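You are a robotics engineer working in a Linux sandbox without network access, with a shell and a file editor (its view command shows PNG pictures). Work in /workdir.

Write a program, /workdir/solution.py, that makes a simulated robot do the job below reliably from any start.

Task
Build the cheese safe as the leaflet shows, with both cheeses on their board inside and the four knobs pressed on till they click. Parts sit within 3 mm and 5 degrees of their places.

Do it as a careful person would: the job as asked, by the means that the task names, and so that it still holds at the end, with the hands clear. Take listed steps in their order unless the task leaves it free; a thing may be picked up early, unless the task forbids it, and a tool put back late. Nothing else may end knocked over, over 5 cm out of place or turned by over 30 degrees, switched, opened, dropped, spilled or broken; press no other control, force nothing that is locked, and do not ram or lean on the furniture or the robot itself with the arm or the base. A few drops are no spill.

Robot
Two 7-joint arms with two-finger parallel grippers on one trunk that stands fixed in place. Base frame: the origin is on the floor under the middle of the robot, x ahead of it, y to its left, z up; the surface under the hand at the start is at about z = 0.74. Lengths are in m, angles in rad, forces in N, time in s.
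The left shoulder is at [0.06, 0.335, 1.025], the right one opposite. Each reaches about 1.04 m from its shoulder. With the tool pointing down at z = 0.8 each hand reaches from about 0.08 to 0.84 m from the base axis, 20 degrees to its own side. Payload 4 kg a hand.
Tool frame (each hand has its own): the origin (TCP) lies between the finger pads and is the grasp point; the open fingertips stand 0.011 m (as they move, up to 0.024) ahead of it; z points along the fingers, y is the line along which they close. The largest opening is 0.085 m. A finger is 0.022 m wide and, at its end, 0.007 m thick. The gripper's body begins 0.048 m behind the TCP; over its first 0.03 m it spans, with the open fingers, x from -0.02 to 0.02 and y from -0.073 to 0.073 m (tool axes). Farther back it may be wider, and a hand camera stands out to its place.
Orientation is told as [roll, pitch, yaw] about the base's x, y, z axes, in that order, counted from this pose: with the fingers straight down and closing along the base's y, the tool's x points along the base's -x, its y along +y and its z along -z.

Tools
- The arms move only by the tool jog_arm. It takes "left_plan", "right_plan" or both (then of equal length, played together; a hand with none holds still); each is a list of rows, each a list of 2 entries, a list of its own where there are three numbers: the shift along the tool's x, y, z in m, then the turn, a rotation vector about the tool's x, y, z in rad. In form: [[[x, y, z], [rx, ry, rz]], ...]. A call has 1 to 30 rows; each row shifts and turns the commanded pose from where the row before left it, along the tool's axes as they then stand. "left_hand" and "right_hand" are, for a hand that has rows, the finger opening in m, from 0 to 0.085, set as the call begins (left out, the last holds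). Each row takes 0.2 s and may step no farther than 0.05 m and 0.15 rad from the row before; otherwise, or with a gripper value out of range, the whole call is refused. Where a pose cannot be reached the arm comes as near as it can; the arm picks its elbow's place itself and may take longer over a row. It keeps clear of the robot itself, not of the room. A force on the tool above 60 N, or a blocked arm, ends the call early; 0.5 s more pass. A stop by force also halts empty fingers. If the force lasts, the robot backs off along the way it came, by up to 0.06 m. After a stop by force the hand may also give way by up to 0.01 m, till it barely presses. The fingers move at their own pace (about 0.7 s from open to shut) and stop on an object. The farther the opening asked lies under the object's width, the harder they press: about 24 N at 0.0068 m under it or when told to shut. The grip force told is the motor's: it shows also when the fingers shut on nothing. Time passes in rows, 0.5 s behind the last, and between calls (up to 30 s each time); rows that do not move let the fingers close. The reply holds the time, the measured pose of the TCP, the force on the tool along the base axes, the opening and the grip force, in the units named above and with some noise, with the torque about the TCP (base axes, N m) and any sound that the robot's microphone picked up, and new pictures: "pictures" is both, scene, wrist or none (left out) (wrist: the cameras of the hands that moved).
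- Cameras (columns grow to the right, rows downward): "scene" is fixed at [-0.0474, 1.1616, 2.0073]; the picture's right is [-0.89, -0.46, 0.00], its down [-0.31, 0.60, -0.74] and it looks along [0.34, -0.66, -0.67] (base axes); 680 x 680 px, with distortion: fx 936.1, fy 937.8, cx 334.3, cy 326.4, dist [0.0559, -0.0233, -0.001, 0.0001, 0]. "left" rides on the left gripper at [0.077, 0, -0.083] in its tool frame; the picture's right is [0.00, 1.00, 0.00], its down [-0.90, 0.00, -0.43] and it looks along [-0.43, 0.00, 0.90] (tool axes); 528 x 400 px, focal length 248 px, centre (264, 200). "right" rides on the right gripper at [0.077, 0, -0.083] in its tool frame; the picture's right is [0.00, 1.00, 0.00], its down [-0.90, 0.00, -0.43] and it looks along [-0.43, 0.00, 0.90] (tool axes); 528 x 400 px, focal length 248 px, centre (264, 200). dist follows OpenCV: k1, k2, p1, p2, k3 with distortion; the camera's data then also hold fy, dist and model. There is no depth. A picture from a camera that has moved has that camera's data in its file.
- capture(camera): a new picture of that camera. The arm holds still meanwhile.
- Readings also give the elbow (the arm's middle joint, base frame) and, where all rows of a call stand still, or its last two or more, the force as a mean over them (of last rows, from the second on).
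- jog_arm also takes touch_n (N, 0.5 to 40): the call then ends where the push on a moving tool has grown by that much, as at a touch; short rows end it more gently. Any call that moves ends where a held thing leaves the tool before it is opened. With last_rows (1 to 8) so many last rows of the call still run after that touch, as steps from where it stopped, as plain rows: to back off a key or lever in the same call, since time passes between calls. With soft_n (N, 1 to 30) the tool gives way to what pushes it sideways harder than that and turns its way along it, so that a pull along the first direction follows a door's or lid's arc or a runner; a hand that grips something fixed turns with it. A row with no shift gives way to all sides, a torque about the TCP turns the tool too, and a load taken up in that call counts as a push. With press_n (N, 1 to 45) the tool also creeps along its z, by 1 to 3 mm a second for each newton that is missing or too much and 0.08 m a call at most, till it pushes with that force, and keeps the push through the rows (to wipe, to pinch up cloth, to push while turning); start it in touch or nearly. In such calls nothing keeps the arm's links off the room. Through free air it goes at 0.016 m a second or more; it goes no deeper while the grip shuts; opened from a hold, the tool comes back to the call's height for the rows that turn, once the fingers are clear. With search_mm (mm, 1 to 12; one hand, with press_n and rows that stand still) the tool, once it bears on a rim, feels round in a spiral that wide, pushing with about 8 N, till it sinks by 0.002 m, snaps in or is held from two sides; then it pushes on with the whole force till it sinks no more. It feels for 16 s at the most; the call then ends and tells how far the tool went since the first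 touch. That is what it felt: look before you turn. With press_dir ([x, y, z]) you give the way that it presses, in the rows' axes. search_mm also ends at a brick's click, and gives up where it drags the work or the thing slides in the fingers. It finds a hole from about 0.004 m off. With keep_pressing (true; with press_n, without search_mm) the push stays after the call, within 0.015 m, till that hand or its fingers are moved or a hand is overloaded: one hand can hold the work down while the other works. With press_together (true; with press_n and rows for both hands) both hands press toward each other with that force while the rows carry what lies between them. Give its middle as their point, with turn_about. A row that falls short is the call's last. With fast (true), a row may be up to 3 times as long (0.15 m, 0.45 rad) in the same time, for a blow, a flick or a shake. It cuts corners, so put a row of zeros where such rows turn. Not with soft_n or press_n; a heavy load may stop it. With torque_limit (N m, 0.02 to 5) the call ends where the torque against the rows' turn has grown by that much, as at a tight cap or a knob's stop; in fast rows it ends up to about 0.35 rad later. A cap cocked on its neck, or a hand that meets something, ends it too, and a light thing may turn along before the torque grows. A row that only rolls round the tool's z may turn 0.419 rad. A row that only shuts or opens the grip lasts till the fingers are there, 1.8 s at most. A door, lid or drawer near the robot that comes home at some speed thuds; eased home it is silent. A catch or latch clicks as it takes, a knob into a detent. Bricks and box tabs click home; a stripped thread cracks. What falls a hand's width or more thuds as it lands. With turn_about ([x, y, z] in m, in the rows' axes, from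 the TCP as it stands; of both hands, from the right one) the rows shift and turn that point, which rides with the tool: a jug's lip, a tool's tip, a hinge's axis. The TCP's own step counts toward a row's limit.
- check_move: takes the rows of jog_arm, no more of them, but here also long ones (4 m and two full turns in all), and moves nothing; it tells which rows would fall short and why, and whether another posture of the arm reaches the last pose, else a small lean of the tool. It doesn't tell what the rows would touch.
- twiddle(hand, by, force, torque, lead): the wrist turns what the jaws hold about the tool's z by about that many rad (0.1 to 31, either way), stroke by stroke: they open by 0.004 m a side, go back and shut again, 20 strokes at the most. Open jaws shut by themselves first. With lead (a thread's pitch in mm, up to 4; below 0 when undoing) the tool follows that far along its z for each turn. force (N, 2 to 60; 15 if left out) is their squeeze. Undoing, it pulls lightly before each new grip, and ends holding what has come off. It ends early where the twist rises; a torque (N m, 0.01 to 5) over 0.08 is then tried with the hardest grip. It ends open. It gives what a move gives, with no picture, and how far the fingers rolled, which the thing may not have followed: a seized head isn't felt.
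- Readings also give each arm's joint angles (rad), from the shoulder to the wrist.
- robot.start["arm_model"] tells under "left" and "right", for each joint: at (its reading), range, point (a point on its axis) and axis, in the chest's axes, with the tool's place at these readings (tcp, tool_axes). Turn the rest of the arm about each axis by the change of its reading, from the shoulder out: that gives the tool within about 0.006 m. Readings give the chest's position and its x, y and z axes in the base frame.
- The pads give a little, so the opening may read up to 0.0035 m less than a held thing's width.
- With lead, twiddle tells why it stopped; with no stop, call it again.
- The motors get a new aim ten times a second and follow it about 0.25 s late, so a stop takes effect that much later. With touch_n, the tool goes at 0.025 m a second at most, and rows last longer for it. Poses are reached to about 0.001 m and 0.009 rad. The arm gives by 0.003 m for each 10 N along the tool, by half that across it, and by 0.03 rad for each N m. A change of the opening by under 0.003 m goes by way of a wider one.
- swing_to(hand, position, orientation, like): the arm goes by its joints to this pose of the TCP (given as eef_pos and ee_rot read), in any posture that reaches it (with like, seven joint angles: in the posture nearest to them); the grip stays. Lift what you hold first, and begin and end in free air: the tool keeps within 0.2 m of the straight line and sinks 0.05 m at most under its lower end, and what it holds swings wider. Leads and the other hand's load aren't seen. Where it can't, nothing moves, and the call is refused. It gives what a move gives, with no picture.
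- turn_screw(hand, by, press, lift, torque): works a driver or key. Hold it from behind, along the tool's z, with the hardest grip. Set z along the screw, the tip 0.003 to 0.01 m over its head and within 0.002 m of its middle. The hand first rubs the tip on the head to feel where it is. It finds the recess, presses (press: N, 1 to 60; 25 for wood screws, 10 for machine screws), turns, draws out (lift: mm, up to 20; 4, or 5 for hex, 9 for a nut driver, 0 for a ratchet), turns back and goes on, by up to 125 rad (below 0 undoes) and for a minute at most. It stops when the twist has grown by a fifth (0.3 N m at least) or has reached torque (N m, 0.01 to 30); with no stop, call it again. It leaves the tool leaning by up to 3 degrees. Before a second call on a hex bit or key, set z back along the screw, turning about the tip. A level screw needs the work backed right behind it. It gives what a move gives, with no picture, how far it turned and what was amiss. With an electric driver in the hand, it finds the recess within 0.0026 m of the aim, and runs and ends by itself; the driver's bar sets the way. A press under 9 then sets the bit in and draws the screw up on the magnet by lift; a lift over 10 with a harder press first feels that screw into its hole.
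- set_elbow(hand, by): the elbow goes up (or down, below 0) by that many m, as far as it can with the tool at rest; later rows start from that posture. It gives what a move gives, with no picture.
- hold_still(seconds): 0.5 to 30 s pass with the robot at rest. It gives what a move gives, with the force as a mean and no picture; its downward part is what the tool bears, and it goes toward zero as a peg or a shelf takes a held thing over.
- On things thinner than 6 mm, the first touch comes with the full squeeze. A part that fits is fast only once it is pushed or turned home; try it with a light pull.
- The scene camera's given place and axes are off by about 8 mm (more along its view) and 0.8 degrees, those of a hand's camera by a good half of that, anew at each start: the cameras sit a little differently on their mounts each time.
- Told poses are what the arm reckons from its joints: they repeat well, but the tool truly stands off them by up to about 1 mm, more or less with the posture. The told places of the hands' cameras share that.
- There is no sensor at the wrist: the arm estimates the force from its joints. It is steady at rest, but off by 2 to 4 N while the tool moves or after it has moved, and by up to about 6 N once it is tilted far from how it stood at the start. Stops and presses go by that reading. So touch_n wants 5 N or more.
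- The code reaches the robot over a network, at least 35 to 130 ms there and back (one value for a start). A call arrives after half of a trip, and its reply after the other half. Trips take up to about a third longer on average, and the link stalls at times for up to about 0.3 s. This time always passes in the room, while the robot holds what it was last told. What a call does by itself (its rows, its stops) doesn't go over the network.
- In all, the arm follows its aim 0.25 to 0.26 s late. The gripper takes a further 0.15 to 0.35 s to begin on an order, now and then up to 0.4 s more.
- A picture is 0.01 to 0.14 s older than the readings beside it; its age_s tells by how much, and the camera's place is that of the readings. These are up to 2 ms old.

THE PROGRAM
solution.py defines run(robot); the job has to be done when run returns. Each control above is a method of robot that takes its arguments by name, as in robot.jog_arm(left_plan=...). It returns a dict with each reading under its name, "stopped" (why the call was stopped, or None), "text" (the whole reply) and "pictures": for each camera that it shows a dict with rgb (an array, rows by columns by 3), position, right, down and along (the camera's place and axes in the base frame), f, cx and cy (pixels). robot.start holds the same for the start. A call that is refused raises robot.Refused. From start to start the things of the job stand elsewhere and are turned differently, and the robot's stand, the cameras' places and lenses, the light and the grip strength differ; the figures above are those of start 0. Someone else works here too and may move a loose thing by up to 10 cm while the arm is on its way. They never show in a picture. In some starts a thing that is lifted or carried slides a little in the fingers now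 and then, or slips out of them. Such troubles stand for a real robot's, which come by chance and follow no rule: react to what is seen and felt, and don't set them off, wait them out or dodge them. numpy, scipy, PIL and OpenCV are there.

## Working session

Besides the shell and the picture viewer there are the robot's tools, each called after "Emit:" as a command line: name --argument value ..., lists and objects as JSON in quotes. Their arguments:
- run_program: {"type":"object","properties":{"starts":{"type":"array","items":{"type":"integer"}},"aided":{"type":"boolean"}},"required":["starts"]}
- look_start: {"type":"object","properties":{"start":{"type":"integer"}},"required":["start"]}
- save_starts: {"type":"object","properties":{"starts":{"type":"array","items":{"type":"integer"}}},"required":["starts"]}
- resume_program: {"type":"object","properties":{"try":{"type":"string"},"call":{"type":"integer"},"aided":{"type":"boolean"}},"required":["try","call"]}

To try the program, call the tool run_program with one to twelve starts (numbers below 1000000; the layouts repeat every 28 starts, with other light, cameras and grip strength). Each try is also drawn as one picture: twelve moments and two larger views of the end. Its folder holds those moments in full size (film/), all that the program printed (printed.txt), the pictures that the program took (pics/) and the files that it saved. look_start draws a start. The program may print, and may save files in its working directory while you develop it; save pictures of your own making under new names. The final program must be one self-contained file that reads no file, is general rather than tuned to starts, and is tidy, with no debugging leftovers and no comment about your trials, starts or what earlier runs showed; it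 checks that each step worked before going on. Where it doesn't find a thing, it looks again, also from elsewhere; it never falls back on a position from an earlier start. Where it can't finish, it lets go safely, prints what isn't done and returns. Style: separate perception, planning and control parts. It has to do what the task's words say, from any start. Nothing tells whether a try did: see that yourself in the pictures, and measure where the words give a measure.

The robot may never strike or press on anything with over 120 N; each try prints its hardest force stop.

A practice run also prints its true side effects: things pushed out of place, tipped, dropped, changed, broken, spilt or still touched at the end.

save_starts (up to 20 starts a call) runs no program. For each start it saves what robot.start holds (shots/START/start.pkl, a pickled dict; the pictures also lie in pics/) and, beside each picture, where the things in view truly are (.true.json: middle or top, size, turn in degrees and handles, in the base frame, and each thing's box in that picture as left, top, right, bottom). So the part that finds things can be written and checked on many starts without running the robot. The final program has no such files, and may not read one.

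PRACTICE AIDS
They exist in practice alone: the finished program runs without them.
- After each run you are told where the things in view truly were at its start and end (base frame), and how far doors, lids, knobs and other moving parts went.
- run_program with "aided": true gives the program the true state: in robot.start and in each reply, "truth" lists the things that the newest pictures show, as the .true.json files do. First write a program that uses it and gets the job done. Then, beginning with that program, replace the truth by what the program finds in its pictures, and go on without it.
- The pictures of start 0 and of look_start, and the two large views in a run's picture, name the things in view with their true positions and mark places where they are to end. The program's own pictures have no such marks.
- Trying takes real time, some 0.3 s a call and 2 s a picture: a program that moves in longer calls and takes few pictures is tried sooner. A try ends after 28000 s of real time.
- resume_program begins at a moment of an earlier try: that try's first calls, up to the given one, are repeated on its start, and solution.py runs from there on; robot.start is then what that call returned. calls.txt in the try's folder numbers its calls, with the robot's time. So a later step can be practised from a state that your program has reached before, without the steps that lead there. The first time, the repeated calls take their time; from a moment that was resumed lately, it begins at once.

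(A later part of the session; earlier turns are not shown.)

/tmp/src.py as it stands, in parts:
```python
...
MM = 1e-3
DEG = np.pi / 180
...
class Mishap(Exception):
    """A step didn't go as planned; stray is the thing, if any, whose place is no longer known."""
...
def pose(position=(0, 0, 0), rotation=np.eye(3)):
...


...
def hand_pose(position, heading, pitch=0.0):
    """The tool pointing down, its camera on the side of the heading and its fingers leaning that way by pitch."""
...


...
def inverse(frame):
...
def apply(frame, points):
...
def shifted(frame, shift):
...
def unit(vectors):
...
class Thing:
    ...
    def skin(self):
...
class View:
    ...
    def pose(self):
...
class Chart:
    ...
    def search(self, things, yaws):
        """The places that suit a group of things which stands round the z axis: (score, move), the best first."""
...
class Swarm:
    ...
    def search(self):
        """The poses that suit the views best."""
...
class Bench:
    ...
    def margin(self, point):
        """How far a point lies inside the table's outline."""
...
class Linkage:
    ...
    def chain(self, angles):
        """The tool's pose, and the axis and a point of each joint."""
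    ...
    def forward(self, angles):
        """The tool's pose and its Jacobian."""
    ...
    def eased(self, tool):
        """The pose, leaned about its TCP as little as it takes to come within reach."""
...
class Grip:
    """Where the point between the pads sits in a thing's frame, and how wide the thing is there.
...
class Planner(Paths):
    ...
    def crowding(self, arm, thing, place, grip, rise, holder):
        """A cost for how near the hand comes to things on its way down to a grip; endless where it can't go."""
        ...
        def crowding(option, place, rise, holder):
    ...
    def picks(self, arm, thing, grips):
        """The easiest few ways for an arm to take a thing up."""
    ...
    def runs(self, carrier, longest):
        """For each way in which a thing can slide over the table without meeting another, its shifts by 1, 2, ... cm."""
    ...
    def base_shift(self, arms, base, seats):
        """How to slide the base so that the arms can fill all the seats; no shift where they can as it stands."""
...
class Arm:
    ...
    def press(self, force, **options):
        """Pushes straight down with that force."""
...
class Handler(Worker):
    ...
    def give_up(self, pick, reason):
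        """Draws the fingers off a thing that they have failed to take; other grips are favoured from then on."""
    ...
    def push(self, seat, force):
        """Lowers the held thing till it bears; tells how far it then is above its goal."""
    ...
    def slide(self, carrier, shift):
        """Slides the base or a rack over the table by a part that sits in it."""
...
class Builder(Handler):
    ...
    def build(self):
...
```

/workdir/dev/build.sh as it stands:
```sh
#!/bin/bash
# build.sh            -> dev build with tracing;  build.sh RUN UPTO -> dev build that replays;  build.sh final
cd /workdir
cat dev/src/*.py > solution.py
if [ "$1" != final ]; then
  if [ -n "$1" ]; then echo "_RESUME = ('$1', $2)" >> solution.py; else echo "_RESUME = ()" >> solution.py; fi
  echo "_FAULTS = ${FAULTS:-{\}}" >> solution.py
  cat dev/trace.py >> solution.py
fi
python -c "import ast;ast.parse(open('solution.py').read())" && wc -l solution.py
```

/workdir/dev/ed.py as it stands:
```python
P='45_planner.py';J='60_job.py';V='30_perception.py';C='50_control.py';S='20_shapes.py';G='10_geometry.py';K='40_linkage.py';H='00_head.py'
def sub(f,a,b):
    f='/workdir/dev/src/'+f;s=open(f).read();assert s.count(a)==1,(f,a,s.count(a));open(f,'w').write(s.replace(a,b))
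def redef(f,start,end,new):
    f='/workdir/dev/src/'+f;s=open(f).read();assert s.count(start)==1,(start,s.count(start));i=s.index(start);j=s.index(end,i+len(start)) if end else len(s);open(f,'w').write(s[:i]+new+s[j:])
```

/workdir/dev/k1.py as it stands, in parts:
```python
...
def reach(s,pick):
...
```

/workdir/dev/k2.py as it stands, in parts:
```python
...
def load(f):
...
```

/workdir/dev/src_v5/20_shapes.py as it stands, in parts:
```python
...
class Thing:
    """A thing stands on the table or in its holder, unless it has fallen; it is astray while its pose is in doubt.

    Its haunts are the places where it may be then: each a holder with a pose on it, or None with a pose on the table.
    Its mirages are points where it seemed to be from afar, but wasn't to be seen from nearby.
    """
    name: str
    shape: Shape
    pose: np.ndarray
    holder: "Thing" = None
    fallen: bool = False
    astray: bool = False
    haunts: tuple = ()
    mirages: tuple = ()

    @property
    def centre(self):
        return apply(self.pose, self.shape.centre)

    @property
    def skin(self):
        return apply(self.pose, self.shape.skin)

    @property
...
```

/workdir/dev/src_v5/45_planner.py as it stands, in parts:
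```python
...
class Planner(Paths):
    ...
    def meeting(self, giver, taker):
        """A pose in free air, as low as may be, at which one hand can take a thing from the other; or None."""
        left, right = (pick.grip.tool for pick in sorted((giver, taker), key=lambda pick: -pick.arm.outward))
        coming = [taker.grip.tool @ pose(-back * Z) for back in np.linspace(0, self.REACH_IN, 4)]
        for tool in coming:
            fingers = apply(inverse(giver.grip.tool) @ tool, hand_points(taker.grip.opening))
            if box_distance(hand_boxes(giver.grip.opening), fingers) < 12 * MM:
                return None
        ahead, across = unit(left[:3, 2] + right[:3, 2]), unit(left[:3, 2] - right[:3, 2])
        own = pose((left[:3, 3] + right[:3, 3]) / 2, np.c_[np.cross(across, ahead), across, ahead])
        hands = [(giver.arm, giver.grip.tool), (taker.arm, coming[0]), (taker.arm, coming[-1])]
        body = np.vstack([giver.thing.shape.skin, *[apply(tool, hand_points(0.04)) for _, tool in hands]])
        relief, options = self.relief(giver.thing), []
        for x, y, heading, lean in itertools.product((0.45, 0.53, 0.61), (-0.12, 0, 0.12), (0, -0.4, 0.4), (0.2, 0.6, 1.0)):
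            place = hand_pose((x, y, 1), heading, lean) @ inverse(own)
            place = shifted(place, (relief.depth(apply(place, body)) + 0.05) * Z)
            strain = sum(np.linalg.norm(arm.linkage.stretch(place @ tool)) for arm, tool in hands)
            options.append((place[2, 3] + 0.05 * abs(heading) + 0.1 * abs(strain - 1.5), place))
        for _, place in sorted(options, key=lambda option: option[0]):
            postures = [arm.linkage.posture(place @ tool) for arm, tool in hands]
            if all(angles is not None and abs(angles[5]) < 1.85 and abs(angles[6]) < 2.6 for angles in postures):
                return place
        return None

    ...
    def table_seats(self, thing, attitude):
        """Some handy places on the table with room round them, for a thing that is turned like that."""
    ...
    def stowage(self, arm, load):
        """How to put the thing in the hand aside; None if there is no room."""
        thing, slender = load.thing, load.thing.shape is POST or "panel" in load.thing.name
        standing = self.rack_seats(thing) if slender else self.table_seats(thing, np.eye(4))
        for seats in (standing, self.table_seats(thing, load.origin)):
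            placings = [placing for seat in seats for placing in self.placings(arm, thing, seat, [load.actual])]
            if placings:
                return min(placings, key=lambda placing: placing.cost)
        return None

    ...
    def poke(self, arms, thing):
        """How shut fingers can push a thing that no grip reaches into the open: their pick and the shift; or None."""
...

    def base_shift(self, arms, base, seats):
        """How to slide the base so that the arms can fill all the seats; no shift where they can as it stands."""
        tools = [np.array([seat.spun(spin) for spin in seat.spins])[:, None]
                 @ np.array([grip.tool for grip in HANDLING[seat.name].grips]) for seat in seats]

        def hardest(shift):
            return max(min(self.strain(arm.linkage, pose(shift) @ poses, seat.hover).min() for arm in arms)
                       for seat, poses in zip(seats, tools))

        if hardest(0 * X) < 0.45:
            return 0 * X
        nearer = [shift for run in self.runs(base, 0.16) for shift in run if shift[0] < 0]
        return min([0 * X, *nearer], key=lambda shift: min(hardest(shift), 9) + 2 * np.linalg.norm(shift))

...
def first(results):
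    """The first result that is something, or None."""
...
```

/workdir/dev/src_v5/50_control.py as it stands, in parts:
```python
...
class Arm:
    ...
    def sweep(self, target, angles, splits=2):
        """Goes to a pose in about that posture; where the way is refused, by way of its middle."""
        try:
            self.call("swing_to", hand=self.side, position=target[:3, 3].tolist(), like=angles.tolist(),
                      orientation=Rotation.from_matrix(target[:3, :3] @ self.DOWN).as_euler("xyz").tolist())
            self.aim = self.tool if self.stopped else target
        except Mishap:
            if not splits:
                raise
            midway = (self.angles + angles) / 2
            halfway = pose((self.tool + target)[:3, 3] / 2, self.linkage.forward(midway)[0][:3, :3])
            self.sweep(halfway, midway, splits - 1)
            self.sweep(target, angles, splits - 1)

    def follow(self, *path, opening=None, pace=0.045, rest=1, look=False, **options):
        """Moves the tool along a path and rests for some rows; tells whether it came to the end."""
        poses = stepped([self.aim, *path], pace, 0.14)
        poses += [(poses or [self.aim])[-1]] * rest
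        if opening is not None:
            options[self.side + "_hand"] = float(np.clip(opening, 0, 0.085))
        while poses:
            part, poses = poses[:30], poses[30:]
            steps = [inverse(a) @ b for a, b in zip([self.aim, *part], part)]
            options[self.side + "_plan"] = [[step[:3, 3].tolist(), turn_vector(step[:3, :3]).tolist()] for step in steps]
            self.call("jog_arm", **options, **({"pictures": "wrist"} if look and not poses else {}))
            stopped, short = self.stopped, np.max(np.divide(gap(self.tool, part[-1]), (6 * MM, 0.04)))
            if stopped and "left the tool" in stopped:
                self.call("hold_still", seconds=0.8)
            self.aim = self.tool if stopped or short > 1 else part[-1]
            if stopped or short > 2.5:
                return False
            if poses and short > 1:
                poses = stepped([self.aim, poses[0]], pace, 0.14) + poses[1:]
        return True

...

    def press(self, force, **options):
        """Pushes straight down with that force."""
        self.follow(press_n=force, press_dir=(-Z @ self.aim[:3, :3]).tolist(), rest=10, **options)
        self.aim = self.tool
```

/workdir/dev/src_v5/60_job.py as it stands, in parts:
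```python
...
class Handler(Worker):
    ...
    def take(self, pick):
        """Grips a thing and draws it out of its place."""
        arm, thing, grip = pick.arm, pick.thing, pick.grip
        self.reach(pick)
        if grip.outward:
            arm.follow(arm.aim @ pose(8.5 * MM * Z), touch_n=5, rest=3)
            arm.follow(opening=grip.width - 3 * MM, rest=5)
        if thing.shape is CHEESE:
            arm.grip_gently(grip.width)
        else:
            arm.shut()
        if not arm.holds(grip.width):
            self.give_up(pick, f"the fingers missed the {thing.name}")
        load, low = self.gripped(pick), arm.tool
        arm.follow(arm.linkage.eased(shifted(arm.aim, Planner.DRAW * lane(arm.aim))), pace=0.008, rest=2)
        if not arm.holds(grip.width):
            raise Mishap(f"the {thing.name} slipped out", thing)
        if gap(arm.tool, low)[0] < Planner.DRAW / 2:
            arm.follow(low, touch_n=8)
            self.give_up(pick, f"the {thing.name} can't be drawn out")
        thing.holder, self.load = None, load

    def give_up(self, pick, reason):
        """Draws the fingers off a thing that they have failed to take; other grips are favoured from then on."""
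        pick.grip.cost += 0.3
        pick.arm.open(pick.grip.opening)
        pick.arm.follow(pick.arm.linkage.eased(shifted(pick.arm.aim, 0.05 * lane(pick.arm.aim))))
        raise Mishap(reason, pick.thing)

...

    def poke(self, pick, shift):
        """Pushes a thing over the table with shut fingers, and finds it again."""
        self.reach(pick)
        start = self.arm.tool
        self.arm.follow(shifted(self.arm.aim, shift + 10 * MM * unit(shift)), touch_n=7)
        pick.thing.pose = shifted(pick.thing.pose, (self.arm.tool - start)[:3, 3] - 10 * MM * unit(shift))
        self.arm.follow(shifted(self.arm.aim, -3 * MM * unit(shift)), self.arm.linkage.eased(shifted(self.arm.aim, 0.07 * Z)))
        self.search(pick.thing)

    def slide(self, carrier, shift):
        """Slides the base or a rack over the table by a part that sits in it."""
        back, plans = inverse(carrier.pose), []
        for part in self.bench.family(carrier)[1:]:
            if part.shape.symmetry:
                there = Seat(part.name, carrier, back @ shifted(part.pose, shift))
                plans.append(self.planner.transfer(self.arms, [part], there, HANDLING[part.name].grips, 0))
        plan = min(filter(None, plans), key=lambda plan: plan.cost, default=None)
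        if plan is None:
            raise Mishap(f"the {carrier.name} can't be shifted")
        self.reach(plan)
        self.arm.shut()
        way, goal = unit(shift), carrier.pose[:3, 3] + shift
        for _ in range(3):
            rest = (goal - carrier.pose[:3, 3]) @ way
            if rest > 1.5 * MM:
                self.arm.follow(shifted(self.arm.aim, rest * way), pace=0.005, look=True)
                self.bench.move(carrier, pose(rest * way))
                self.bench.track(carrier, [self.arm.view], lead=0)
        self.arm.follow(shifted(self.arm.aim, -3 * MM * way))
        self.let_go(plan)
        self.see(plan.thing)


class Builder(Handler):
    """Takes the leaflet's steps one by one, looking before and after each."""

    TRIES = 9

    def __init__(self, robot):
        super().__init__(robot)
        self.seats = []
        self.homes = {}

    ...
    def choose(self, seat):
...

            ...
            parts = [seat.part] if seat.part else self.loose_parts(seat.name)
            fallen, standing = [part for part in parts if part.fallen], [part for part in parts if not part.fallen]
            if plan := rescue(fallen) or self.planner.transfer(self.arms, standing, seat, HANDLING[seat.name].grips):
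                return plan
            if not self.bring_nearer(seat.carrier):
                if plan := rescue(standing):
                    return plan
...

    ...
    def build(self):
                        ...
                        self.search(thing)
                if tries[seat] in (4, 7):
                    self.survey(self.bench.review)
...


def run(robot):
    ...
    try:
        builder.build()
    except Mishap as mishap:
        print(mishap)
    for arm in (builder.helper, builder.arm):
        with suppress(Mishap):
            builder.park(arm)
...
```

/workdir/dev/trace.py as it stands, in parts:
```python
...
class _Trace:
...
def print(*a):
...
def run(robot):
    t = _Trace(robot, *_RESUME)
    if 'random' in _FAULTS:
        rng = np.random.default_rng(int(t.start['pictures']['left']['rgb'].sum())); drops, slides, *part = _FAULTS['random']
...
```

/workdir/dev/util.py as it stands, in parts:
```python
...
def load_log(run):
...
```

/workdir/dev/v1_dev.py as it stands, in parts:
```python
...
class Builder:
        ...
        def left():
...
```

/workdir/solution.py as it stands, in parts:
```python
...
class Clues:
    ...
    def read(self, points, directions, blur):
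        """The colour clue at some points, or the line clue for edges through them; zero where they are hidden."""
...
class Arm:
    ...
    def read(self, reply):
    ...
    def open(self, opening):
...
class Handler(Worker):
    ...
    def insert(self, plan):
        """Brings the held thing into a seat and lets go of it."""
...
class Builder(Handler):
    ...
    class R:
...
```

```bash
cd /workdir/dev; sed -n 375,707p src/30_perception.py
```

```text
def best_step(edges, jacobians, slack):
    """The step on a grid over the loosest directions that lays the most samples on edges."""
    pixels = 2 * slack * np.sqrt(np.mean(np.vstack(jacobians) ** 2, axis=0))
    counts = np.clip(np.round(pixels / 1.5), 0, 8).astype(int)
    counts[np.argsort(pixels)[:2]] = 0
    while np.prod(2 * counts + 1) > 6000:
        counts[np.argmin(np.where(counts > 0, pixels / np.maximum(counts, 1), np.inf))] -= 1
    grid = np.array(list(itertools.product(*[np.arange(-n, n + 1) / max(n, 1) for n in counts])))
    blur = max(np.max(pixels / np.maximum(counts, 1) * (counts > 0)) / 2, 0.75)
    score = 0
    for edge, jacobian in zip(edges, jacobians):
        near = np.exp(-0.5 * ((edge.offsets[:, None] - edge.offsets) / blur) ** 2)
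        chance = np.minimum(edge.crests @ near, 1)
        chance[:, [0, -1]] = 0
        index = np.round((jacobian @ (2 * slack * grid).T - edge.offsets[0]) / edge.STEP).astype(int)
        score = score + np.take_along_axis(chance, np.clip(index, 0, len(edge.offsets) - 1), axis=1).sum(axis=0)
    return 2 * slack * grid[np.argmax(score * (1 - 0.03 * np.sum(grid ** 2, axis=1)))]


def settle_on_edges(edges, jacobians, slack, drift, widths):
    """The step that lays the samples on their edges, by least squares; drift is how far things have come already."""
    step, weight = np.zeros(len(slack)), min(1, 25 * len(slack) / sum(len(edge.points) for edge in edges))
    for width in widths:
        normal, pull = np.diag(slack ** -2.0), -drift / slack ** 2
        for edge, jacobian in zip(edges, jacobians):
            offsets, trust = edge.nearest(jacobian @ step, width)
            trust = trust * weight
            normal, pull = normal + jacobian.T @ (trust[:, None] * jacobian), pull + jacobian.T @ (trust * offsets)
        step = np.linalg.solve(normal, pull)
    return step


@dataclass
class Fit:
    """How things have to move to lie on their edges, the share of samples that then do, and their number.

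    With too few samples in view a fit tells nothing: it is neither good nor bad.
    """
    change: np.ndarray
    support: float
    samples: int
    telling: bool = False

    @property
    def good(self):
        return self.telling and self.support > FOUND

    @property
    def bad(self):
        return self.telling and self.support <= FOUND

    @property
    def merit(self):
        return self.support * self.telling

    def after(self, start):
        """The same fit, for the things as they were before they were moved by start."""
        return replace(self, change=self.change @ start)


def fit(things, views, others, frame, slack):
    """Fits things, as one rigid group, to the edges in some views."""
    drift, change = np.zeros(6), np.eye(4)
    size = max(np.linalg.norm(thing.skin - frame[:3, 3], axis=1).max() for thing in things)
    for widths in (None, (2, 1.5, 1, 1), (1, 0.7, 0.7, 0.7)):
        moved, edges = [thing.moved(change) for thing in things], []
        for view in views:
            scale = view.focal / np.linalg.norm(things[0].centre - view.eye)
            reach = 4 if widths else min(2.5 * scale * (slack[:3].max() + size * slack[3:].max()) + 3, 60)
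            edges.append(Edges(view, moved, others, reach))
        samples = sum(len(edge.points) for edge in edges)
        if samples < 8:
            return Fit(np.eye(4), 0, samples)
        jacobians = [edge.jacobian(change @ frame) for edge in edges]
        step = settle_on_edges(edges, jacobians, slack, drift, widths) if widths else best_step(edges, jacobians, slack)
        drift, change = drift + step, change @ frame @ twist(step) @ inverse(frame)
    support = sum(edge.nearest(jacobian @ step, 0.8)[1].sum() for edge, jacobian in zip(edges, jacobians)) / samples
    return Fit(change, support, samples, samples >= (14 if things[0].shape is KNOB else 25))


def calibrate(camera, views, groups):
    """Finds how a camera sits on its hand from groups of things seen from several sides; gives the groups' heights."""
    slack = np.r_[MOUNT, np.tile(ROUGHLY * (1, 1, 0.5, 1, 1, 1), len(groups))]
    frames = [group[0].pose for group in groups]
    camera.mount, sightings = np.eye(4), []
    for view, (index, group) in itertools.product(views, enumerate(groups)):
        found = fit(group, [view], sum(groups[:index] + groups[index + 1:], []), frames[index], ROUGHLY)
        if found.samples >= 60 and found.support > FOUND:
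            sightings.append((view, index, inverse(view.told) @ found.change @ frames[index]))

    def placed(drift):
        return twist(drift[:6]), [frame @ twist(step) for frame, step in zip(frames, drift[6:].reshape(-1, 6))]

    def misfit(drift):
        mount, poses = placed(drift)
        errors = [(view.told @ mount @ seen - poses[index])[:3] * (0.06, 0.06, 0, 1) for view, index, seen in sightings]
        return np.r_[np.ravel(errors) / MM, drift / slack]

    drift = least_squares(misfit, np.zeros(len(slack)), loss="soft_l1", x_scale=slack).x
    for widths in ((2, 2, 1.5, 1), (1, 0.7, 0.7)):
        camera.mount, poses = placed(drift)
        moved = [[thing.moved(now @ inverse(was)) for thing in group] for group, now, was in zip(groups, poses, frames)]
        edges, jacobians = [], []
        for view, index, _ in sightings:
            edges.append(Edges(view, moved[index], sum(moved[:index] + moved[index + 1:], []), 5))
            jacobian = np.zeros((len(edges[-1].points), len(groups) + 1, 6))
            jacobian[:, 0], jacobian[:, index + 1] = -edges[-1].jacobian(view.pose), edges[-1].jacobian(poses[index])
            jacobians.append(jacobian.reshape(-1, len(slack)))
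        drift = drift + settle_on_edges(edges, jacobians, slack, drift, widths)
    camera.mount, poses = placed(drift)
    return [poses[index][2, 3] for _, index, _ in sightings]


class Bench:
    """What is known of the table and of the things on it."""

    AREA = (0.25, -0.9), (1.15, 0.7)

    def __init__(self):
        self.height = 0.74
        self.outline = None
        self.things = []

    def named(self, *names):
        return [thing for thing in self.things if thing.name in names]

    def family(self, thing):
        """A thing and all that it carries."""
        return [thing] + [member for other in self.things if other.holder is thing for member in self.family(other)]

    def besides(self, *things):
        """The other things whose places are known."""
        return [other for other in self.things if other not in things and not other.astray]

    def move(self, thing, change):
        for member in self.family(thing):
            member.pose = change @ member.pose

    def margin(self, point):
        """How far a point lies inside the table's outline."""
        return cv2.pointPolygonTest(self.outline, (float(point[0]), float(point[1])), True)

    def places(self, group, views, known, area=AREA):
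        """Where the colours suggest that a group of things stands, as it now rests: (score, move), the best first."""
        leader = group[0]
        home = upright(*-leader.centre[:2])
        turns = leader.shape.symmetry if len(group) == 1 and tilt_of(leader.pose) < 0.1 else 1
        yaws = np.arange(0, 360 / turns, 6) * DEG if turns else [0]
        places = Chart(views, *area, known).search([thing.moved(home) for thing in group], yaws)
        middle, least = leader.skin.mean(axis=0), 0.4 * leader.shape.size[:2].min()
        return [(score, move @ home) for score, move in places if self.margin(apply(move @ home, middle)) > least]

    def find(self, group, views, known, area=AREA):
        """The best fit of a group of things at or near the places that suit its colours."""
        slack = np.maximum(ON_TABLE, np.r_[group[0].shape.size[:2] / 20, np.zeros(4)])

        def fit_from(move):
            moved = [thing.moved(move) for thing in group]
            return fit(moved, views, known, upright(*moved[0].centre, yaw_of(moved[0].pose)), slack).after(move)

        places = self.places(group, views, known, area)[:6]
        best, merit = Fit(np.eye(4), 0, 0), 0
        for score, move in places:
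            if score > max(merit, 0.6 * places[0][0]):
                found = fit_from(move)
                if found.support < SURE:
                    others = [shifted(move, turn(angle * DEG * Z) @ X * 14 * MM) for angle in range(0, 360, 60)]
                    others += [turned(move, np.pi * Z, apply(move, group[0].centre))] * (group[0].shape is POST_RACK)
                    found = fit_from(max(found, *map(fit_from, others), key=lambda found: found.merit).change)
                if score * found.support > merit:
                    best, merit = found, score * found.support
        return best

    def face_grooves(self, post, views):
        """Turns a post's model by quarter turns till its grooves lie where the views show dark strips."""
        strip = np.array([(11, 0, z) for z in range(30, 101, 10)] + [(8, 0, POST_TOP + 0.1)] * 3) * MM
        darkness = np.zeros(4)
        for quarter, view in itertools.product(range(4), views):
            frame = post.pose @ upright(yaw=quarter * np.pi / 2)
            points = apply(frame, strip[:, None] + np.outer((-7.2, 0, 7.2), Y) * MM)
            seen = view.shows(points.reshape(-1, 3), [post, *self.besides(post)]).reshape(-1, 3).all(axis=1)
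            pixels = view.project(points)
            left, middle, right = np.log(sample(view.rgb, pixels).sum(axis=2) + 20).T
            width = np.linalg.norm(pixels[:, 0] - pixels[:, 2], axis=1)
            darkness[quarter] += np.sum(seen * width * (np.clip(np.minimum(left, right) - middle, 0, 0.5) - 0.15))
        post.pose = post.pose @ upright(yaw=np.argmax(darkness + np.roll(darkness, -1) + (5, 0, 0, 0)) * np.pi / 2)

    def calibrate(self, views, landmarks):
        """Finds how the cameras sit on the hands, and how high the table is."""
        own_views = {view.camera: [other for other in views if other.camera is view.camera] for view in views}
        self.height = np.median(sum([calibrate(camera, own, landmarks) for camera, own in own_views.items()], []))

    def discover(self, views):
        """Calibrates the cameras and finds all things in the views; tells which it can't find."""
        self.things, self.outline = [], Chart(views, *self.AREA).table(self.height)
        landmarks = []
        for group in kit(self.height)[:5]:
            for _, move in self.places(group, views, sum(landmarks, []))[:1]:
                landmarks.append([thing.moved(move) for thing in group])
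        self.calibrate(views, landmarks)
        self.outline, missing = Chart(views, *self.AREA).table(self.height), []
        for group in kit(self.height):
            found = self.find(group, views, self.things)
            if found.merit < LIKELY:
                missing.append(group[0].name)
                continue
            self.things += group
            self.move(group[0], found.change)
        standing = [thing for thing in self.things if not thing.holder]
        self.calibrate(views, [self.family(thing) for thing in standing[:5]])
        for thing in standing:
            self.track(thing, views)
        for post in self.named("post"):
            self.face_grooves(post, views)
        return missing

    def track(self, thing, views, lead=0.1):
        """Refits a thing, with all that it carries, near where it is thought to be."""
        if not (thing.holder or thing.fallen):
            self.move(thing, upright(*thing.pose[:2, 3], self.height, yaw_of(thing.pose)) @ inverse(thing.pose))
        group = [member for member in self.family(thing) if member is thing or not member.astray]
        slacks = (SEATED, ASKEW) if thing.holder or thing.fallen else (UNMOVED, ON_TABLE)
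        return self.accept(thing, *[fit(group, views, self.besides(*group), thing.pose, slack) for slack in slacks], lead)

    def track_held(self, thing, views, pads, rolls):
        """Refits a thing that may have rolled between the pads, slid down, or swung about them."""
        others, rounded = self.besides(thing), thing.shape.symmetry == 0
        firm = fit([thing], views, others, pads, ROLLED if rolls else HELD)
        slid = Fit(np.eye(4), 0, 0)
        for swings in [(0,)] if rounded else [(0, -0.15, 0.15), np.r_[-1.2:-0.25:0.15, 0.3:1.25:0.15]]:
            if max(firm.merit, slid.merit) < (0.55 if slid.samples else 0.85):
                for sink, swing in itertools.product((-6, 2, 10, 18, 26), swings):
                    start = turned(pose(-sink * MM * lane(pads)), swing * pads[:3, 1], pads[:3, 3])
                    found = fit([thing.moved(start)], views, others, pads, SUNK if rounded else SLID).after(start)
                    slid = max(slid, found, key=lambda found: found.merit)
        return self.accept(thing, firm, slid)

    def accept(self, thing, likely, unlikely, lead=0.1):
        """Moves a thing by the likely fit, unless the other one is better by some lead; gives the chosen fit."""
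        lead *= 0.5 if likely.bad else 1.5 if thing.holder else 1
        found = unlikely if unlikely.good and unlikely.support > likely.support + lead else likely
        if found.good:
            self.move(thing, found.change)
        return found

    def support_at(self, part, place, views):
        """How well the views agree with a part at a certain pose."""
        return fit([Thing(part.name, part.shape, place)], views, self.besides(part), place, SEATED).merit

    def track_guide(self, guide, drawn, view):
        """Refits a part that guides another, starting from its drawn place, if enough of it is in view."""
        change = drawn @ inverse(guide.pose)
        found = fit([guide.moved(change)], [view], self.besides(guide), drawn, SEATED)
        if found.good and found.samples >= 40:
            guide.pose = found.change @ drawn

    def discord(self, thing, view):
        """The fit of a thing, which one arm has measured, to a view from the other arm."""
        group = self.family(thing)
        return fit(group, [view], self.besides(*group), pose(group[-1].centre), OTHER_ARM)

    def relocate(self, thing, views, distance):
        """Searches the views for a thing that has been moved by up to that distance; tells whether it is found."""
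        group = self.family(thing)
        reach = distance + np.linalg.norm(thing.shape.size[:2]) / 2
        found = self.find(group, views, self.besides(*group), (thing.centre[:2] - reach, thing.centre[:2] + reach))
        if found.merit > LIKELY:
            self.move(thing, found.change)
        return found.merit > LIKELY

    def sightings(self, part, views, swarm):
        """Where a part may be, with the merit of each place: in its haunts, upright on the table, or lying in any way."""
        others, shape = self.besides(part), part.shape
        for holder, offset in (part.haunt, *part.haunts):
            trial = Thing(part.name, shape, holder.pose @ offset if holder else offset, holder)
            slacks = (SEATED, ASKEW) if holder or tilt_of(trial.pose) > 0.1 else (UNMOVED, ON_TABLE)
            found = self.accept(trial, *[fit([trial], views, others, trial.pose, slack) for slack in slacks])
            yield found.merit + (0.1 if holder else 0.02), trial
        if not shape.slender:
            trial = Thing(part.name, shape, upright(z=self.height))
            found = self.find([trial], views, others)
            yield found.merit + 0.02, trial.moved(found.change)
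        slack = np.r_[np.full(3, 2.5 * MM), 2.5 * MM / shape.radii]
        for guise in itertools.chain(*map(swarm.guises, swarm.search())):
            trial = Thing(part.name, shape, guise)
            for _ in range(2):
                found = fit([trial], views, others, trial.pose @ pose(shape.centre), slack)
                trial = trial.moved(found.change)
            yield found.merit, trial

    def recover(self, part, views):
        """Searches the views for a part that may have fallen; tells whether it is found."""
        swarm, best, most = Swarm(self, part, views), None, 0.68
        for merit, trial in self.sightings(part, views, swarm):
            credit = swarm.credit(trial.pose)
            mirage = any(np.linalg.norm(trial.centre - point) < 0.03 for point in part.mirages)
            borne = trial.skin[:, 2].min() > self.height - 4 * MM and self.margin(trial.centre) > 0
            worth = merit + 0.1 * credit - 0.2 * mirage
            if borne and merit > FOUND and worth > most and (credit > 0.5 or not part.shape.symmetry):
                best, most = trial, worth
        if not best:
            return False
        part.pose = best.pose @ part.shape.flip if part.shape.reversible and best.pose[2, 2] < 0 else best.pose
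        standing = tilt_of(part.pose) < 0.2 and part.skin[:, 2].min() < self.height + 3 * MM
        part.holder, part.fallen = best.holder, not (standing or best.holder)
        if part.shape is POST:
            self.face_grooves(part, views)
        if not part.holder:
            self.track(part, views)
        return True

    def misses(self, thing, views):
        """Whether a thing isn't where it should be; unless its holder keeps it fast, it is refitted too."""
        if not thing.holder or thing.shape is CHEESE:
            return self.track(thing, views).bad
        found = fit([thing], views, self.besides(thing), thing.pose, SEATED)
        return found.samples >= 50 and found.support < GONE

    def review(self, views, distance=0.5):
        """Brings all things that the views show up to date; tells which of those that are astray it can't find."""
        for thing in self.named("base", "post rack", "panel rack", "leaflet"):
            if thing.astray or self.misses(thing, views):
                thing.astray &= not (self.track(thing, views).merit > LIKELY or self.relocate(thing, views, distance))
        doubtful = [part for part in self.named(*PARTS) if not part.astray and self.misses(part, views)]
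        for part in self.named(*PARTS):
            part.astray = part.astray and not self.recover(part, views)
        missing = [thing.name for thing in self.things if thing.astray]
        for part in doubtful:
            if not (missing and part.holder) and self.misses(part, views):
                self.recover(part, views)
        return missing
```

```bash
cd /workdir/dev; cat > e1.py <<'E'
from ed import *
# parallel hands
sub(P,'''        coming = [taker.grip.tool @ pose(-back * Z) for back in np.linspace(0, self.REACH_IN, 4)]
''','''        coming = [taker.grip.tool @ pose(-back * Z) for back in np.linspace(0, self.REACH_IN, 4)]
        if abs(left[:3, 2] @ right[:3, 2]) > 0.99:
            return None
''')
# stowage
sub(P,'''        for seats in (standing, self.table_seats(thing, load.origin)):
''','''        for seats in (standing, self.table_seats(thing, load.origin), self.table_seats(thing, thing.pose)):
''')
# unwinding
sub(C,'''        except Mishap:
            if not splits:
                raise
''','''        except Mishap:
            if not splits:
                raise
            self.unwind()
''')
sub(C,'''    def follow(self, *path''','''    def unwind(self):
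        """Turns the joints off the ends of their ranges, from where no swing can start."""
        angles = np.clip(self.angles, self.linkage.low + 0.3, self.linkage.high - 0.3)
        if np.abs(angles - self.angles).max() > 0.15:
            self.follow(self.linkage.forward(angles)[0])

    def follow(self, *path''')
# pinch, fumbles
sub(J,'''            arm.follow(arm.aim @ pose(8.5 * MM * Z), touch_n=5, rest=3)
            arm.follow(opening=grip.width - 3 * MM, rest=5)
''','''            arm.follow(arm.aim @ pose(9 * MM * Z), touch_n=5, rest=3)
            arm.follow(arm.aim @ pose(1.2 * MM * Z))
            for opening in (3.5 * MM, 0.3 * MM, -3 * MM):
                arm.follow(opening=grip.width + opening, rest=4)
''')
sub(J,'''            raise Mishap(f"the {thing.name} slipped out", thing)
''','''            self.give_up(pick, f"the {thing.name} slipped out")
''')
sub(J,'''        thing.holder, self.load = None, load
''','''        thing.holder, thing.fumbles, self.load = None, 0, load
''')
sub(J,'''        pick.grip.cost += 0.3
''','''        pick.grip.cost += 0.3
        pick.thing.fumbles += 1
''')
sub(S,'''    Its mirages are points where it seemed to be from afar, but wasn't to be seen from nearby.
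''','''    Its mirages are points where it seemed to be from afar, but wasn't to be seen from nearby.
    Its fumbles are the failed tries to take it up as it lies.
''')
sub(S,'''    mirages: tuple = ()
''','''    mirages: tuple = ()
    fumbles: int = 0
''')
sub(J,'''            fallen, standing = [part for part in parts if part.fallen], [part for part in parts if not part.fallen]
''','''            fallen, standing = [part for part in parts if part.fallen], [part for part in parts if not part.fallen]
            if poke := first(self.planner.poke(self.arms, part) for part in fallen if part.fumbles >= 2):
                self.poke(*poke)
                continue
''')
redef(J,'''    def poke(self, pick, shift):''','''    def slide(''','''    def poke(self, pick, shift):
        """Pushes or drags a thing over the table with shut fingers, and finds it again."""
        arm, thing, way = pick.arm, pick.thing, unit(shift)
        self.reach(pick)
        thing.fumbles, start = 0, arm.tool
        if pick.grip.outward:
            arm.follow(shifted(arm.aim, -15 * MM * Z), touch_n=5, rest=2)
            arm.press(6, shifted(arm.aim, shift + 10 * MM * way), pace=0.004, rest=1)
        else:
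            arm.follow(shifted(arm.aim, shift + 10 * MM * way), touch_n=7)
        thing.pose = shifted(thing.pose, (arm.tool - start)[:3, 3] * (X + Y) - 10 * MM * way)
        arm.follow(shifted(arm.aim, 2 * MM * (Z - way)), arm.linkage.eased(shifted(arm.aim, 0.07 * Z)))
        self.search(thing)

''')
redef(C,'''    def press(self, force''',None,'''    def press(self, force, *path, rest=10, **options):
        """Pushes straight down with that force, at rest or along a path."""
        self.follow(*path, press_n=force, press_dir=(-Z @ self.aim[:3, :3]).tolist(), rest=rest, **options)
        self.aim = self.tool
''')
sub(J,"    TRIES = 9\n","    TRIES = 14\n")
sub(J,"if tries[seat] in (4, 7):","if tries[seat] % 4 == 0:")
E
python e1.py; grep -n "def poke" -A32 src/45_planner.py | head -5; cat k1.py | head -120
```

```text
517:    def poke(self, arms, thing):
518-        """How shut fingers can push a thing that no grip reaches into the open: their pick and the shift; or None."""
519-        points, floor = self.points(thing), thing.skin[:, 2].min()
520-
521-        def awkwardness(shift):
# offline: the whole job on a kinematic fake robot, with random drops; perception is told the truth
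from p1 import *
import lib, traceback
G=lib.__dict__
class Refused(Exception): pass
class Fake:
    Refused=Refused
    def __init__(s,layout):
        s.start=dict(pickle.load(open(f'/workdir/shots/{layout}/start.pkl','rb')));s.start['pictures']={}
        s.L={k:A(s.start,k).linkage for k in('left','right')};s.q={k:np.array(s.start[k+'_joint angles']) for k in s.L}
        s.aim={k:s.L[k].forward(s.q[k])[0] for k in s.L};s.w={k:.085 for k in s.L};s.notes=[];s.job=None;s.calls=0
    def reply(s,stopped=None):
        o={'stopped':stopped}
        for k,L in s.L.items():
            T=L.forward(s.q[k])[0];o.update({k+'_eef_pos':T[:3,3],k+'_ee_rot':Rotation.from_matrix(T[:3,:3]@Arm.DOWN).as_euler('xyz'),k+'_joint angles':s.q[k],k+'_force':[0,0,0],k+'_width':s.w[k],k+'_finger_force':0})
        return o
    def check(s,k,T,what):
        J=s.job;B=J.bench;load=J.load;skip=[load and load.thing,getattr(J,'target',None)]
        pts=np.vstack([t.skin for t in B.things if t not in skip]);boxes=hand_boxes(round(s.w[k],3))
        if box_distance(boxes,apply(inverse(T),pts),2*MM)<-1.5*MM:
            t=min((t for t in B.things if t not in skip),key=lambda t:box_distance(boxes,apply(inverse(T),t.skin)));s.note(f'HIT {what} {t.name}')
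        if apply(T,np.vstack([box_corners(b) for b in boxes]))[:,2].min()<B.height-2*MM: s.note('HIT table') if 'panel' not in getattr(J,'target').name else 0
    def note(s,t):
        if t not in s.notes[-3:]: s.notes.append(t)
    def jog_arm(s,**kw):
        s.calls+=1;k='left' if 'left_plan' in kw else 'right';L=s.L[k]
        if k+'_hand' in kw: s.w[k]=kw[k+'_hand'] or getattr(s.job,'width',0)
        for i,(d,r) in enumerate(kw[k+'_plan']):
            assert np.linalg.norm(d)<=.05 and np.linalg.norm(r)<=.15
            s.aim[k]=s.aim[k]@pose(d,turn(r));q=L.solve(s.aim[k],s.q[k])
            if q is None or np.any((q<L.low)|(q>L.high)):
                q=L.posture(s.aim[k]) if q is not None and abs(q[6])<L.high[6] else None
                if q is None: s.note('SHORT');s.aim[k]=L.forward(s.q[k])[0];return s.reply()
            s.q[k]=q
            if np.any(d) or np.any(r): s.check(k,s.aim[k],'jog')
        return s.reply()
    def swing_to(s,hand,position,orientation,like):
        s.calls+=1;L=s.L[hand];old=s.q[hand];s.q[hand]=np.array(like);s.aim[hand]=L.forward(s.q[hand])[0];s.check(hand,s.aim[hand],'swing');return s.reply()
    def hold_still(s,**kw): return s.reply()
ok=lambda *a,**k:Fit(np.eye(4),.9,100,True)
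Bench.track=Bench.track_held=Bench.discord=ok;Bench.track_guide=Bench.face_grooves=lambda *a:None
class NoView: told=np.eye(4)
Arm.view=NoView();Arm.holds=lambda s,w:True;Arm.grip_gently=lambda s,w:s.shut()
def review(s,views,d=0):
    for t in s.things: t.astray=False
    return []
Bench.review=review
def lower(s,plan): s.arm.follow(shifted(s.arm.aim,-s.still_up(plan.seat)*Z));s.arm.sounds.append('snap')
Handler.lower=lower
_reach=Handler.reach
def reach(s,pick):
    s.target=pick.thing;s.width=pick.grip.width;_reach(s,pick)
Handler.reach=reach
def lying(thing,rng):
    n=thing.name;yaw=turn(rng.uniform(0,6.3)*Z)
    tilt={'post':90,'short panel':90,'long panel':90,'knob':rng.choice([83,83,83,0]),'cheese':rng.choice([0,0,0,90])}.get(n,0)
    return yaw@turn(tilt*DEG*X)@turn((rng.integers(4)*np.pi/2 if n=='post' else 0)*Z)
def drop(J,thing,spot,rng):
    B=J.bench
    for i in range(300):
        R=lying(thing,rng);at=spot[:2]+rng.normal(size=2)*(.02+i*4e-4);P=pose((*at,0),R)@pose(-thing.shape.centre);P=shifted(P,(B.height-apply(P,thing.shape.skin)[:,2].min())*Z)
        pts=apply(P,thing.shape.skin)
        if B.margin(at)>.04 and all(box_distance(t.shape.boxes,apply(inverse(t.pose),pts))>MM and box_distance(thing.shape.boxes,apply(inverse(P),t.skin))>MM for t in B.things if t is not thing):
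            thing.pose=P;thing.fallen=tilt_of(P)>.2;thing.holder=None;return
def trial(layout,seed,names,rate=1):
    rng=np.random.default_rng(seed);R=Fake(layout);J=R.job=Builder(R);B=bench_of(layout);J.bench=J.planner.bench=B
    if len(B.named('knob'))<4:
        k=Thing('knob',KNOB,np.eye(4));B.things.append(k)
        while True:
            drop(J,k,np.array([.55,0.]),rng)
            if not k.fallen: break
    J.seats=leaflet_seats(B.named('base')[0]);results=[]
    G['print']=lambda *a:R.note(' '.join(map(str,a)))
    for seat in J.seats:
        R.notes=[];t0=time.time();steps=[];saved=[(t,t.pose.copy(),t.holder) for t in B.things]
        try:
            if seat is J.seats[1]: J.bring_nearer(seat.carrier)
            plan=J.choose(seat);saved=[(t,t.pose.copy(),t.holder) for t in B.things];th=plan.thing;dropped=seat.name in names and rng.random()<rate
            if dropped:
                u=rng.random();drop(J,th,th.centre*(1-u)+seat.goal[:3,3]*u,rng);where=f'{th.centre[:2].round(2)} yaw {np.degrees(np.arctan2(th.pose[1,2],th.pose[0,2])):.0f} t{tilt_of(th.pose)/DEG:.0f}';keep=[(t.name,t.pose.copy()) for t in B.things]
                J.look_round(th)
            if dropped or not names:
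                others=[t for t in J.loose_parts(seat.name) if t is not th];J.loose_parts=lambda name,f=Builder.loose_parts:[t for t in f(J,name) if not dropped or t not in others]
                for _ in range(5):
                    try: J.fill(seat);steps.append('+')
                    except Mishap as m: steps.append(str(m));J.load=None;review(B,[]);J.take_stock()
                    if seat.done or 'can be brought' in steps[-1]: break
                del J.loose_parts
                if not seat.done or R.notes or os.environ.get('V'): print(layout,seed,seat.name,where if dropped else '','OK' if seat.done else 'FAIL',steps,R.notes,f'{time.time()-t0:.0f}s',flush=True)
                if not seat.done and dropped: pickle.dump((layout,keep,[t.holder and B.things.index(t.holder) for t in B.things],B.things.index(th),J.seats.index(seat),B.outline),open(f'/tmp/fail/{layout}_{seed}_{J.seats.index(seat)}.pkl','wb'))
                results.append((seat.name,seat.done,len(steps)))
        except Exception: print(layout,seed,seat.name,traceback.format_exc()[-700:]);return results
        if not seat.done:
            for t,p,h in saved: t.pose,t.holder=p,h
            th.pose,th.holder,th.fallen,seat.part,seat.done=seat.goal,seat.carrier,False,th,True
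    return results
if __name__=='__main__':
    names=[n for n in sys.argv[1].split(',') if n];out=[]
    for s in map(int,sys.argv[3:]): out+=trial(s,int(sys.argv[2])*100+s,names)
    for n in PARTS:
        r=[x for x in out if x[0]==n]
        if r: print(n,sum(x[1] for x in r),'/',len(r),'steps',np.bincount([x[2] for x in r if x[1]]))
```

```bash
cd /workdir/dev; cat > e1.py <<'E'
from ed import *
redef(P,'''    def poke(self, arms, thing):''','''    def base_shift(''','''    def nudges(self, thing, way):
        """Where shut fingers may be set down to move a thing that way: behind it, or on a flat panel's gauze."""
        dragged = "panel" in thing.name and abs(thing.pose[2, 1]) > 0.8
        if dragged:
            along = way @ thing.pose[:3, :3] * (X + Z)
            inside = np.min((thing.shape.size / 2 - 25 * MM)[::2] / (np.abs(along[::2]) + 1e-9))
            spot = apply(thing.pose, thing.shape.centre + inside * along) + 3 * MM * Z
        else:
            spot = thing.centre + way * (np.min((thing.skin - thing.centre) @ way) - 18 * MM)
            spot[2] = thing.skin[:, 2].min()
        tools = [hand_pose(spot + (4 + 10 * np.cos(pitch) + 11 * abs(np.sin(pitch))) * MM * Z, heading, pitch)
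                 for heading in np.arange(0, 360, 15) * DEG for pitch in np.arange(-54, 55, 18) * DEG]
        return [Grip(inverse(thing.pose) @ tool, 0, 2 * MM, outward=int(dragged)) for tool in tools]

    def poke(self, arms, thing):
        """How shut fingers can get a thing that no grip takes into the open: their pick and the shift; or None."""
        points, floor = self.points(thing), thing.skin[:, 2].min()

        def awkwardness(shift):
            spot = (thing.centre + shift)[:2]
            room = np.min(np.linalg.norm(points[:, :2] - spot, axis=1) - 0.4 * (points[:, 2] - floor)) - thing.shape.radii.max()
            return np.linalg.norm(spot - (0.55, 0)) - 8 * min(room, 0.03) - self.bench.margin(spot) / 4

        def pushes(run):
            way = unit(run[0])
            for pick in itertools.chain(*(self.picks(arm, thing, self.nudges(thing, way)) for arm in arms)):
                for shift in run[1:]:
                    if np.isinf(self.crowding(pick.arm, thing, shifted(thing.pose, shift + 10 * MM * way), pick.grip, 0, None)):
                        break
                    yield awkwardness(shift) + 0.03 * pick.cost, pick, shift

        best = np.inf, None, None
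        for least, run in sorted(((min(map(awkwardness, run)), run) for run in self.runs(thing, 0.12)), key=lambda item: item[0]):
            if least < best[0] - 0.03:
                best = min([best, *pushes(run)], key=lambda push: push[0])
        return best[1] and best[1:]

''')
sub(J,"shifted(arm.aim, -15 * MM * Z), touch_n=5, rest=2","shifted(arm.aim, -20 * MM * Z), touch_n=5, rest=2")
sub(J,'''    try:
        builder.build()
    except Mishap as mishap:
        print(mishap)
''','''    try:
        builder.build()
    except (Mishap, ArithmeticError, LookupError, ValueError) as trouble:
        print(f"stopping: {trouble}")
''')
E
python e1.py; python -c "import numpy as np; print(np.linalg.LinAlgError.__mro__, np.__version__)"; ./ins.sh 029_start159 | cut -c300-1500; grep -n "missed" ../runs/029_start159/printed.txt; cat lib.py | head -30
```

```text
(<class 'numpy.linalg.LinAlgError'>, <class 'ValueError'>, <class 'Exception'>, <class 'BaseException'>, <class 'object'>) 2.3.5

-0.3 -0.2 -0.2] | sh r0: [ 0.7 -0.2 0.8] | sh r0: {FAULT slide 15 0.09} [-0. -0.1 0.5] | lo r0: {FAULT drop at 22/28} !the long panel fell out of the fingers {FOUND long panel True [0.619 0.025 0.756] tilt 83 fallen True holder None} {FOUND long panel True [0.618 0.024 0.756] tilt 83 fallen True holder None} | lo r0: {VIA base [ 0.616 -0.15 0.769] tilt 0.0 giver left pitch 0 cost 0.97h5 pinch -1 at [0.54 0.14 0.83]} !the fingers missed the long panel {FOUND long panel True [0.621 0.028 0.756] tilt 74 fallen True holder None} | lo r0: {VIA base [ 0.616 -0.15 0.769] tilt 0.0 giver left pitch 0 cost 1.21h5 pinch -1 at [0.56 0.14 0.84]} !the fingers missed the long panel {FOUND long panel True [0.618 0.023 0.756] tilt 80 fallen True holder None} | lo r0: {VIA base [ 0.616 -0.15 0.769] tilt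 0.0 giver left pitch 0 cost 1.05h5 pinch 1 at [0.54 0.14 0.83]} !the fingers missed the long panel {FOUND long panel True [0.616 0.021 0.757] tilt 72 fallen True holder None} | lo r0: {VIA base [ 0.616 -0.149 0.77 ] tilt 0.0 giver left pitch 0 cost 1.34h5 pinch 1 at [0.56 0.14 0.84]} !the fingers missed the long panel {FOUND long panel True [0.617 0.02 0.757] tilt 73 fallen True holder None} | lo r0: 
2:211 the fingers missed the long panel; looking again
3:232 the fingers missed the long panel; looking again
4:253 the fingers missed the long panel; looking again
5:294 the fingers missed the long panel; looking again
6:315 the fingers missed the long panel; looking again
7:337 the fingers missed the long panel; looking again
8:378 the fingers missed the long panel; looking again
9:400 the fingers missed the long panel; looking again
import glob,time
from util import *
from layouts import truth
exec(compile(''.join(open(f).read() for f in sorted(glob.glob('/workdir/dev/src/*.py'))),'/tmp/src.py','exec'))
open('/tmp/src.py','w').write(''.join(open(f).read() for f in sorted(glob.glob('/workdir/dev/src/*.py'))))
RUNS=['010_start35','010_start47','010_start52']+[f'011_start{n}' for n in (29,33,39,43,45,48,51,54)]
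def tool_of(o,side): return pose(o[side+'_eef_pos'],Rotation.from_euler('xyz',o[side+'_ee_rot']).as_matrix()@np.diag([-1.,1,-1]))
def views_of(S,cams=None):
    cams=cams or {'left':Camera(),'right':Camera()}
    return [View(s['pic'],cams[s['side']],tool_of(s['out'],s['side']),s['out'][s['side']+'_width']) for s in S],cams
def draw(view,things,others=(),scale=2,crop=None,gamma=0.7):
    im=cv2.resize((255*(view.rgb/255)**gamma).astype(np.uint8),None,fx=scale,fy=scale,interpolation=cv2.INTER_CUBIC)
    e=Edges(view,things,others,3)
    if len(e.points):
        _,tr=e.nearest(np.zeros(len(e.points)),0.8);uv=view.project(e.points)
        for u,t in zip(uv,tr): cv2.circle(im,tuple(np.round(((u+.5)*scale-.5)*16).astype(int).tolist()),12,(0,255,255) if t>.4 else (255,0,255),-1,cv2.LINE_AA,4)
        if crop:
            c=np.clip(((uv.min(0)+uv.max(0))/2).astype(int),crop,view.size-crop);im=im[(c[1]-crop)*scale:(c[1]+crop)*scale,(c[0]-crop)*scale:(c[0]+crop)*scale]
    return im
SHAPES={'base':BASE,'post':POST,'short panel':PANELS[100],'long panel':PANELS[148],'board':BOARD,'cheese':CHEESE,'roof':ROOF,'knob':KNOB,'post rack':POST_RACK,'panel rack':PANEL_RACK,'leaflet':LEAFLET}
_C={}
def run_data(run):
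    if run not in _C: _C[run]=({s['n']:s for s in pics(run)},pickle.load(open(rundir(run)+'/fits.pkl','rb')))
    return _C[run]
def unpack(L): return [Thing(n,SHAPES[n],p.copy()) for n,p in L]
def view_at(run,n):
    P,F=run_data(run);s=P[n];cam=Camera();cam.balance=np.ones(3,np.float32)
    c=[f for f in F if f['n'] in P and P[f['n']]['side']==s['side']]
    if c: cam.mount=min(c,key=lambda f:abs(f['n']-n))['mount']
    return View(s['pic'],cam,tool_of(s['out'],s['side']),s['out'][s['side']+'_width'])
```

```bash
cd /workdir/dev; python - <<'E'
s=open('trace.py').read()
s=s.replace("    t = _Trace(robot, *_RESUME)\n","""    resume = ()
    if _RESUME:
        import sys; sys.path.insert(0, '/workdir/dev')
        from util import load_log
        def off(r):
            o = [e[2] for e in load_log(r[0]) if e[3] == r[1]][0]
            return sum(np.abs(np.subtract(o[k], robot.start[k])).sum() for k in ('left_joint angles', 'right_joint angles'))
        resume = min(_RESUME, key=off)
    t = _Trace(robot, *resume)
""")
open('trace.py','w').write(s)
s=open('build.sh').read()
s=s.replace('''if [ -n "$1" ]; then echo "_RESUME = ('$1', $2)" >> solution.py; else echo "_RESUME = ()" >> solution.py; fi''','''R=""; while [ -n "$1" ]; do R="$R('$1', $2), "; shift 2; done; echo "_RESUME = [$R]" >> solution.py''')
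open('build.sh','w').write(s)
E
grep -n "^PLAN long" -B3 -A3 ../runs/029_start159/notes.txt | sed -n 9,16p | cut -c1-140;  grep -n "^PLAN long" -B3 -A3 ../runs/029_start156/notes.txt | sed -n 9,16p | cut -c1-140; ./ins.sh 029_start162 | cut -c1-1500; head -5 ../runs/029_start159/calls.txt | cut -c1-200
```

```text
499-201 jog l t605 r15 p[0.5859, 0.063, 0.9727] F[-2.0, -1.7, -0.2] w0.0853 g0.1 q3 0.11 _hand=0.085  
500-202 jog l t606 r2 p[0.586, 0.0631, 0.9725] F[-2.2, -1.6, 0.0] w0.0853 g0.0 q3 0.11 uch_n=12 wrist  
501-FOUND long panel True [0.618 0.024 0.756] tilt 83 fallen True holder None
502:PLAN long panel right pitch 0 cost 0.99h68
503-VIA base [ 0.616 -0.15   0.769] tilt 0.0 giver left pitch 0 cost 0.97h5 pinch -1 at [0.54 0.14 0.83]
504-203 jog l t620 r28 p[0.6591, 0.0597, 0.9721] F[-2.5, -2.0, -0.5] w0.018 g0.1 q3 -0.50 _hand=0.018  
505-204 jog l t627 r5 p[0.6592, 0.0604, 0.8151] F[-2.1, -1.1, 0.3] w0.018 g0.1 q3 -0.46 uch_n=12 wrist  
--
452-175 jog r t526 r3 p[0.5918, -0.3155, 0.9901] F[1.4, -1.3, -0.9] w0.0848 g0.1 q3 0.01 _hand=0.085  
453-176 jog r t528 r2 p[0.591, -0.3154, 0.9717] F[-0.5, -0.6, -1.7] w0.0848 g0.0 q3 0.01 uch_n=12 wrist  
454-FOUND long panel True [ 0.617 -0.292  0.758] tilt 68 fallen True holder None
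455:PLAN long panel left pitch 45 cost 4.14h80
456-VIA base [ 0.6   -0.236  0.769] tilt 0.0 giver right pitch 0 cost 1.27h5 pinch -1 at [0.57 0.1  0.86]
457-177 jog r t541 r24 p[0.613, -0.2724, 0.9719] F[1.3, -2.4, -4.1] w0.018 g0.0 q3 -0.68 _hand=0.018  
458-178 jog r t548 r5 p[0.612, -0.2726, 0.8295] F[1.1, -0.2, -2.6] w0.018 g0.1 q3 -0.63 uch_n=12 wrist  
--
== 029_start162
 {FAULTS {'random': [2, 1, 7, 16], 'knob 3': 'drop', 'long panel 2': 'drop', 'short panel 2': 'slide'}} | bo r0: [0.1 0.6 1. ] | ch r0: !the cheese slipped out {FOUND cheese True [ 0.462 -0.297 0.755] tilt 0 fallen False holder None} | ch r0: !the cheese slipped out {FOUND cheese True [ 0.684 -0.45 0.755] tilt 0 fallen False holder None} | ch r0: [0.8 0.4 1.1] | ch r0: [ 0.4 -0.3 0.8] | po r0: [0.2 0.2 0.6] | po r0: [1.1 0.2 0.9] | po r5: [-0.5 0.5 0.9] | po l0: [-0.4 -0.3 -0.2] | sh r0: [1. 0.4 1.7] | sh r0: {FAULT slide 7 0.10} [1.2 0.3 1.4] | lo r0: [0.1 1.7 1.4] | lo r0: {FAULT drop at 7/16} !the long panel fell out of the fingers {FOUND long panel True [ 0.628 -0.158 0.778] tilt 30 fallen True holder None} !^^^^^^^^^^^^^^^^^^
1 7.8 s swing_to
2 16.3 s swing_to
3 17.1 s jog_arm
4 22.8 s swing_to
5 23.5 s jog_arm
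```

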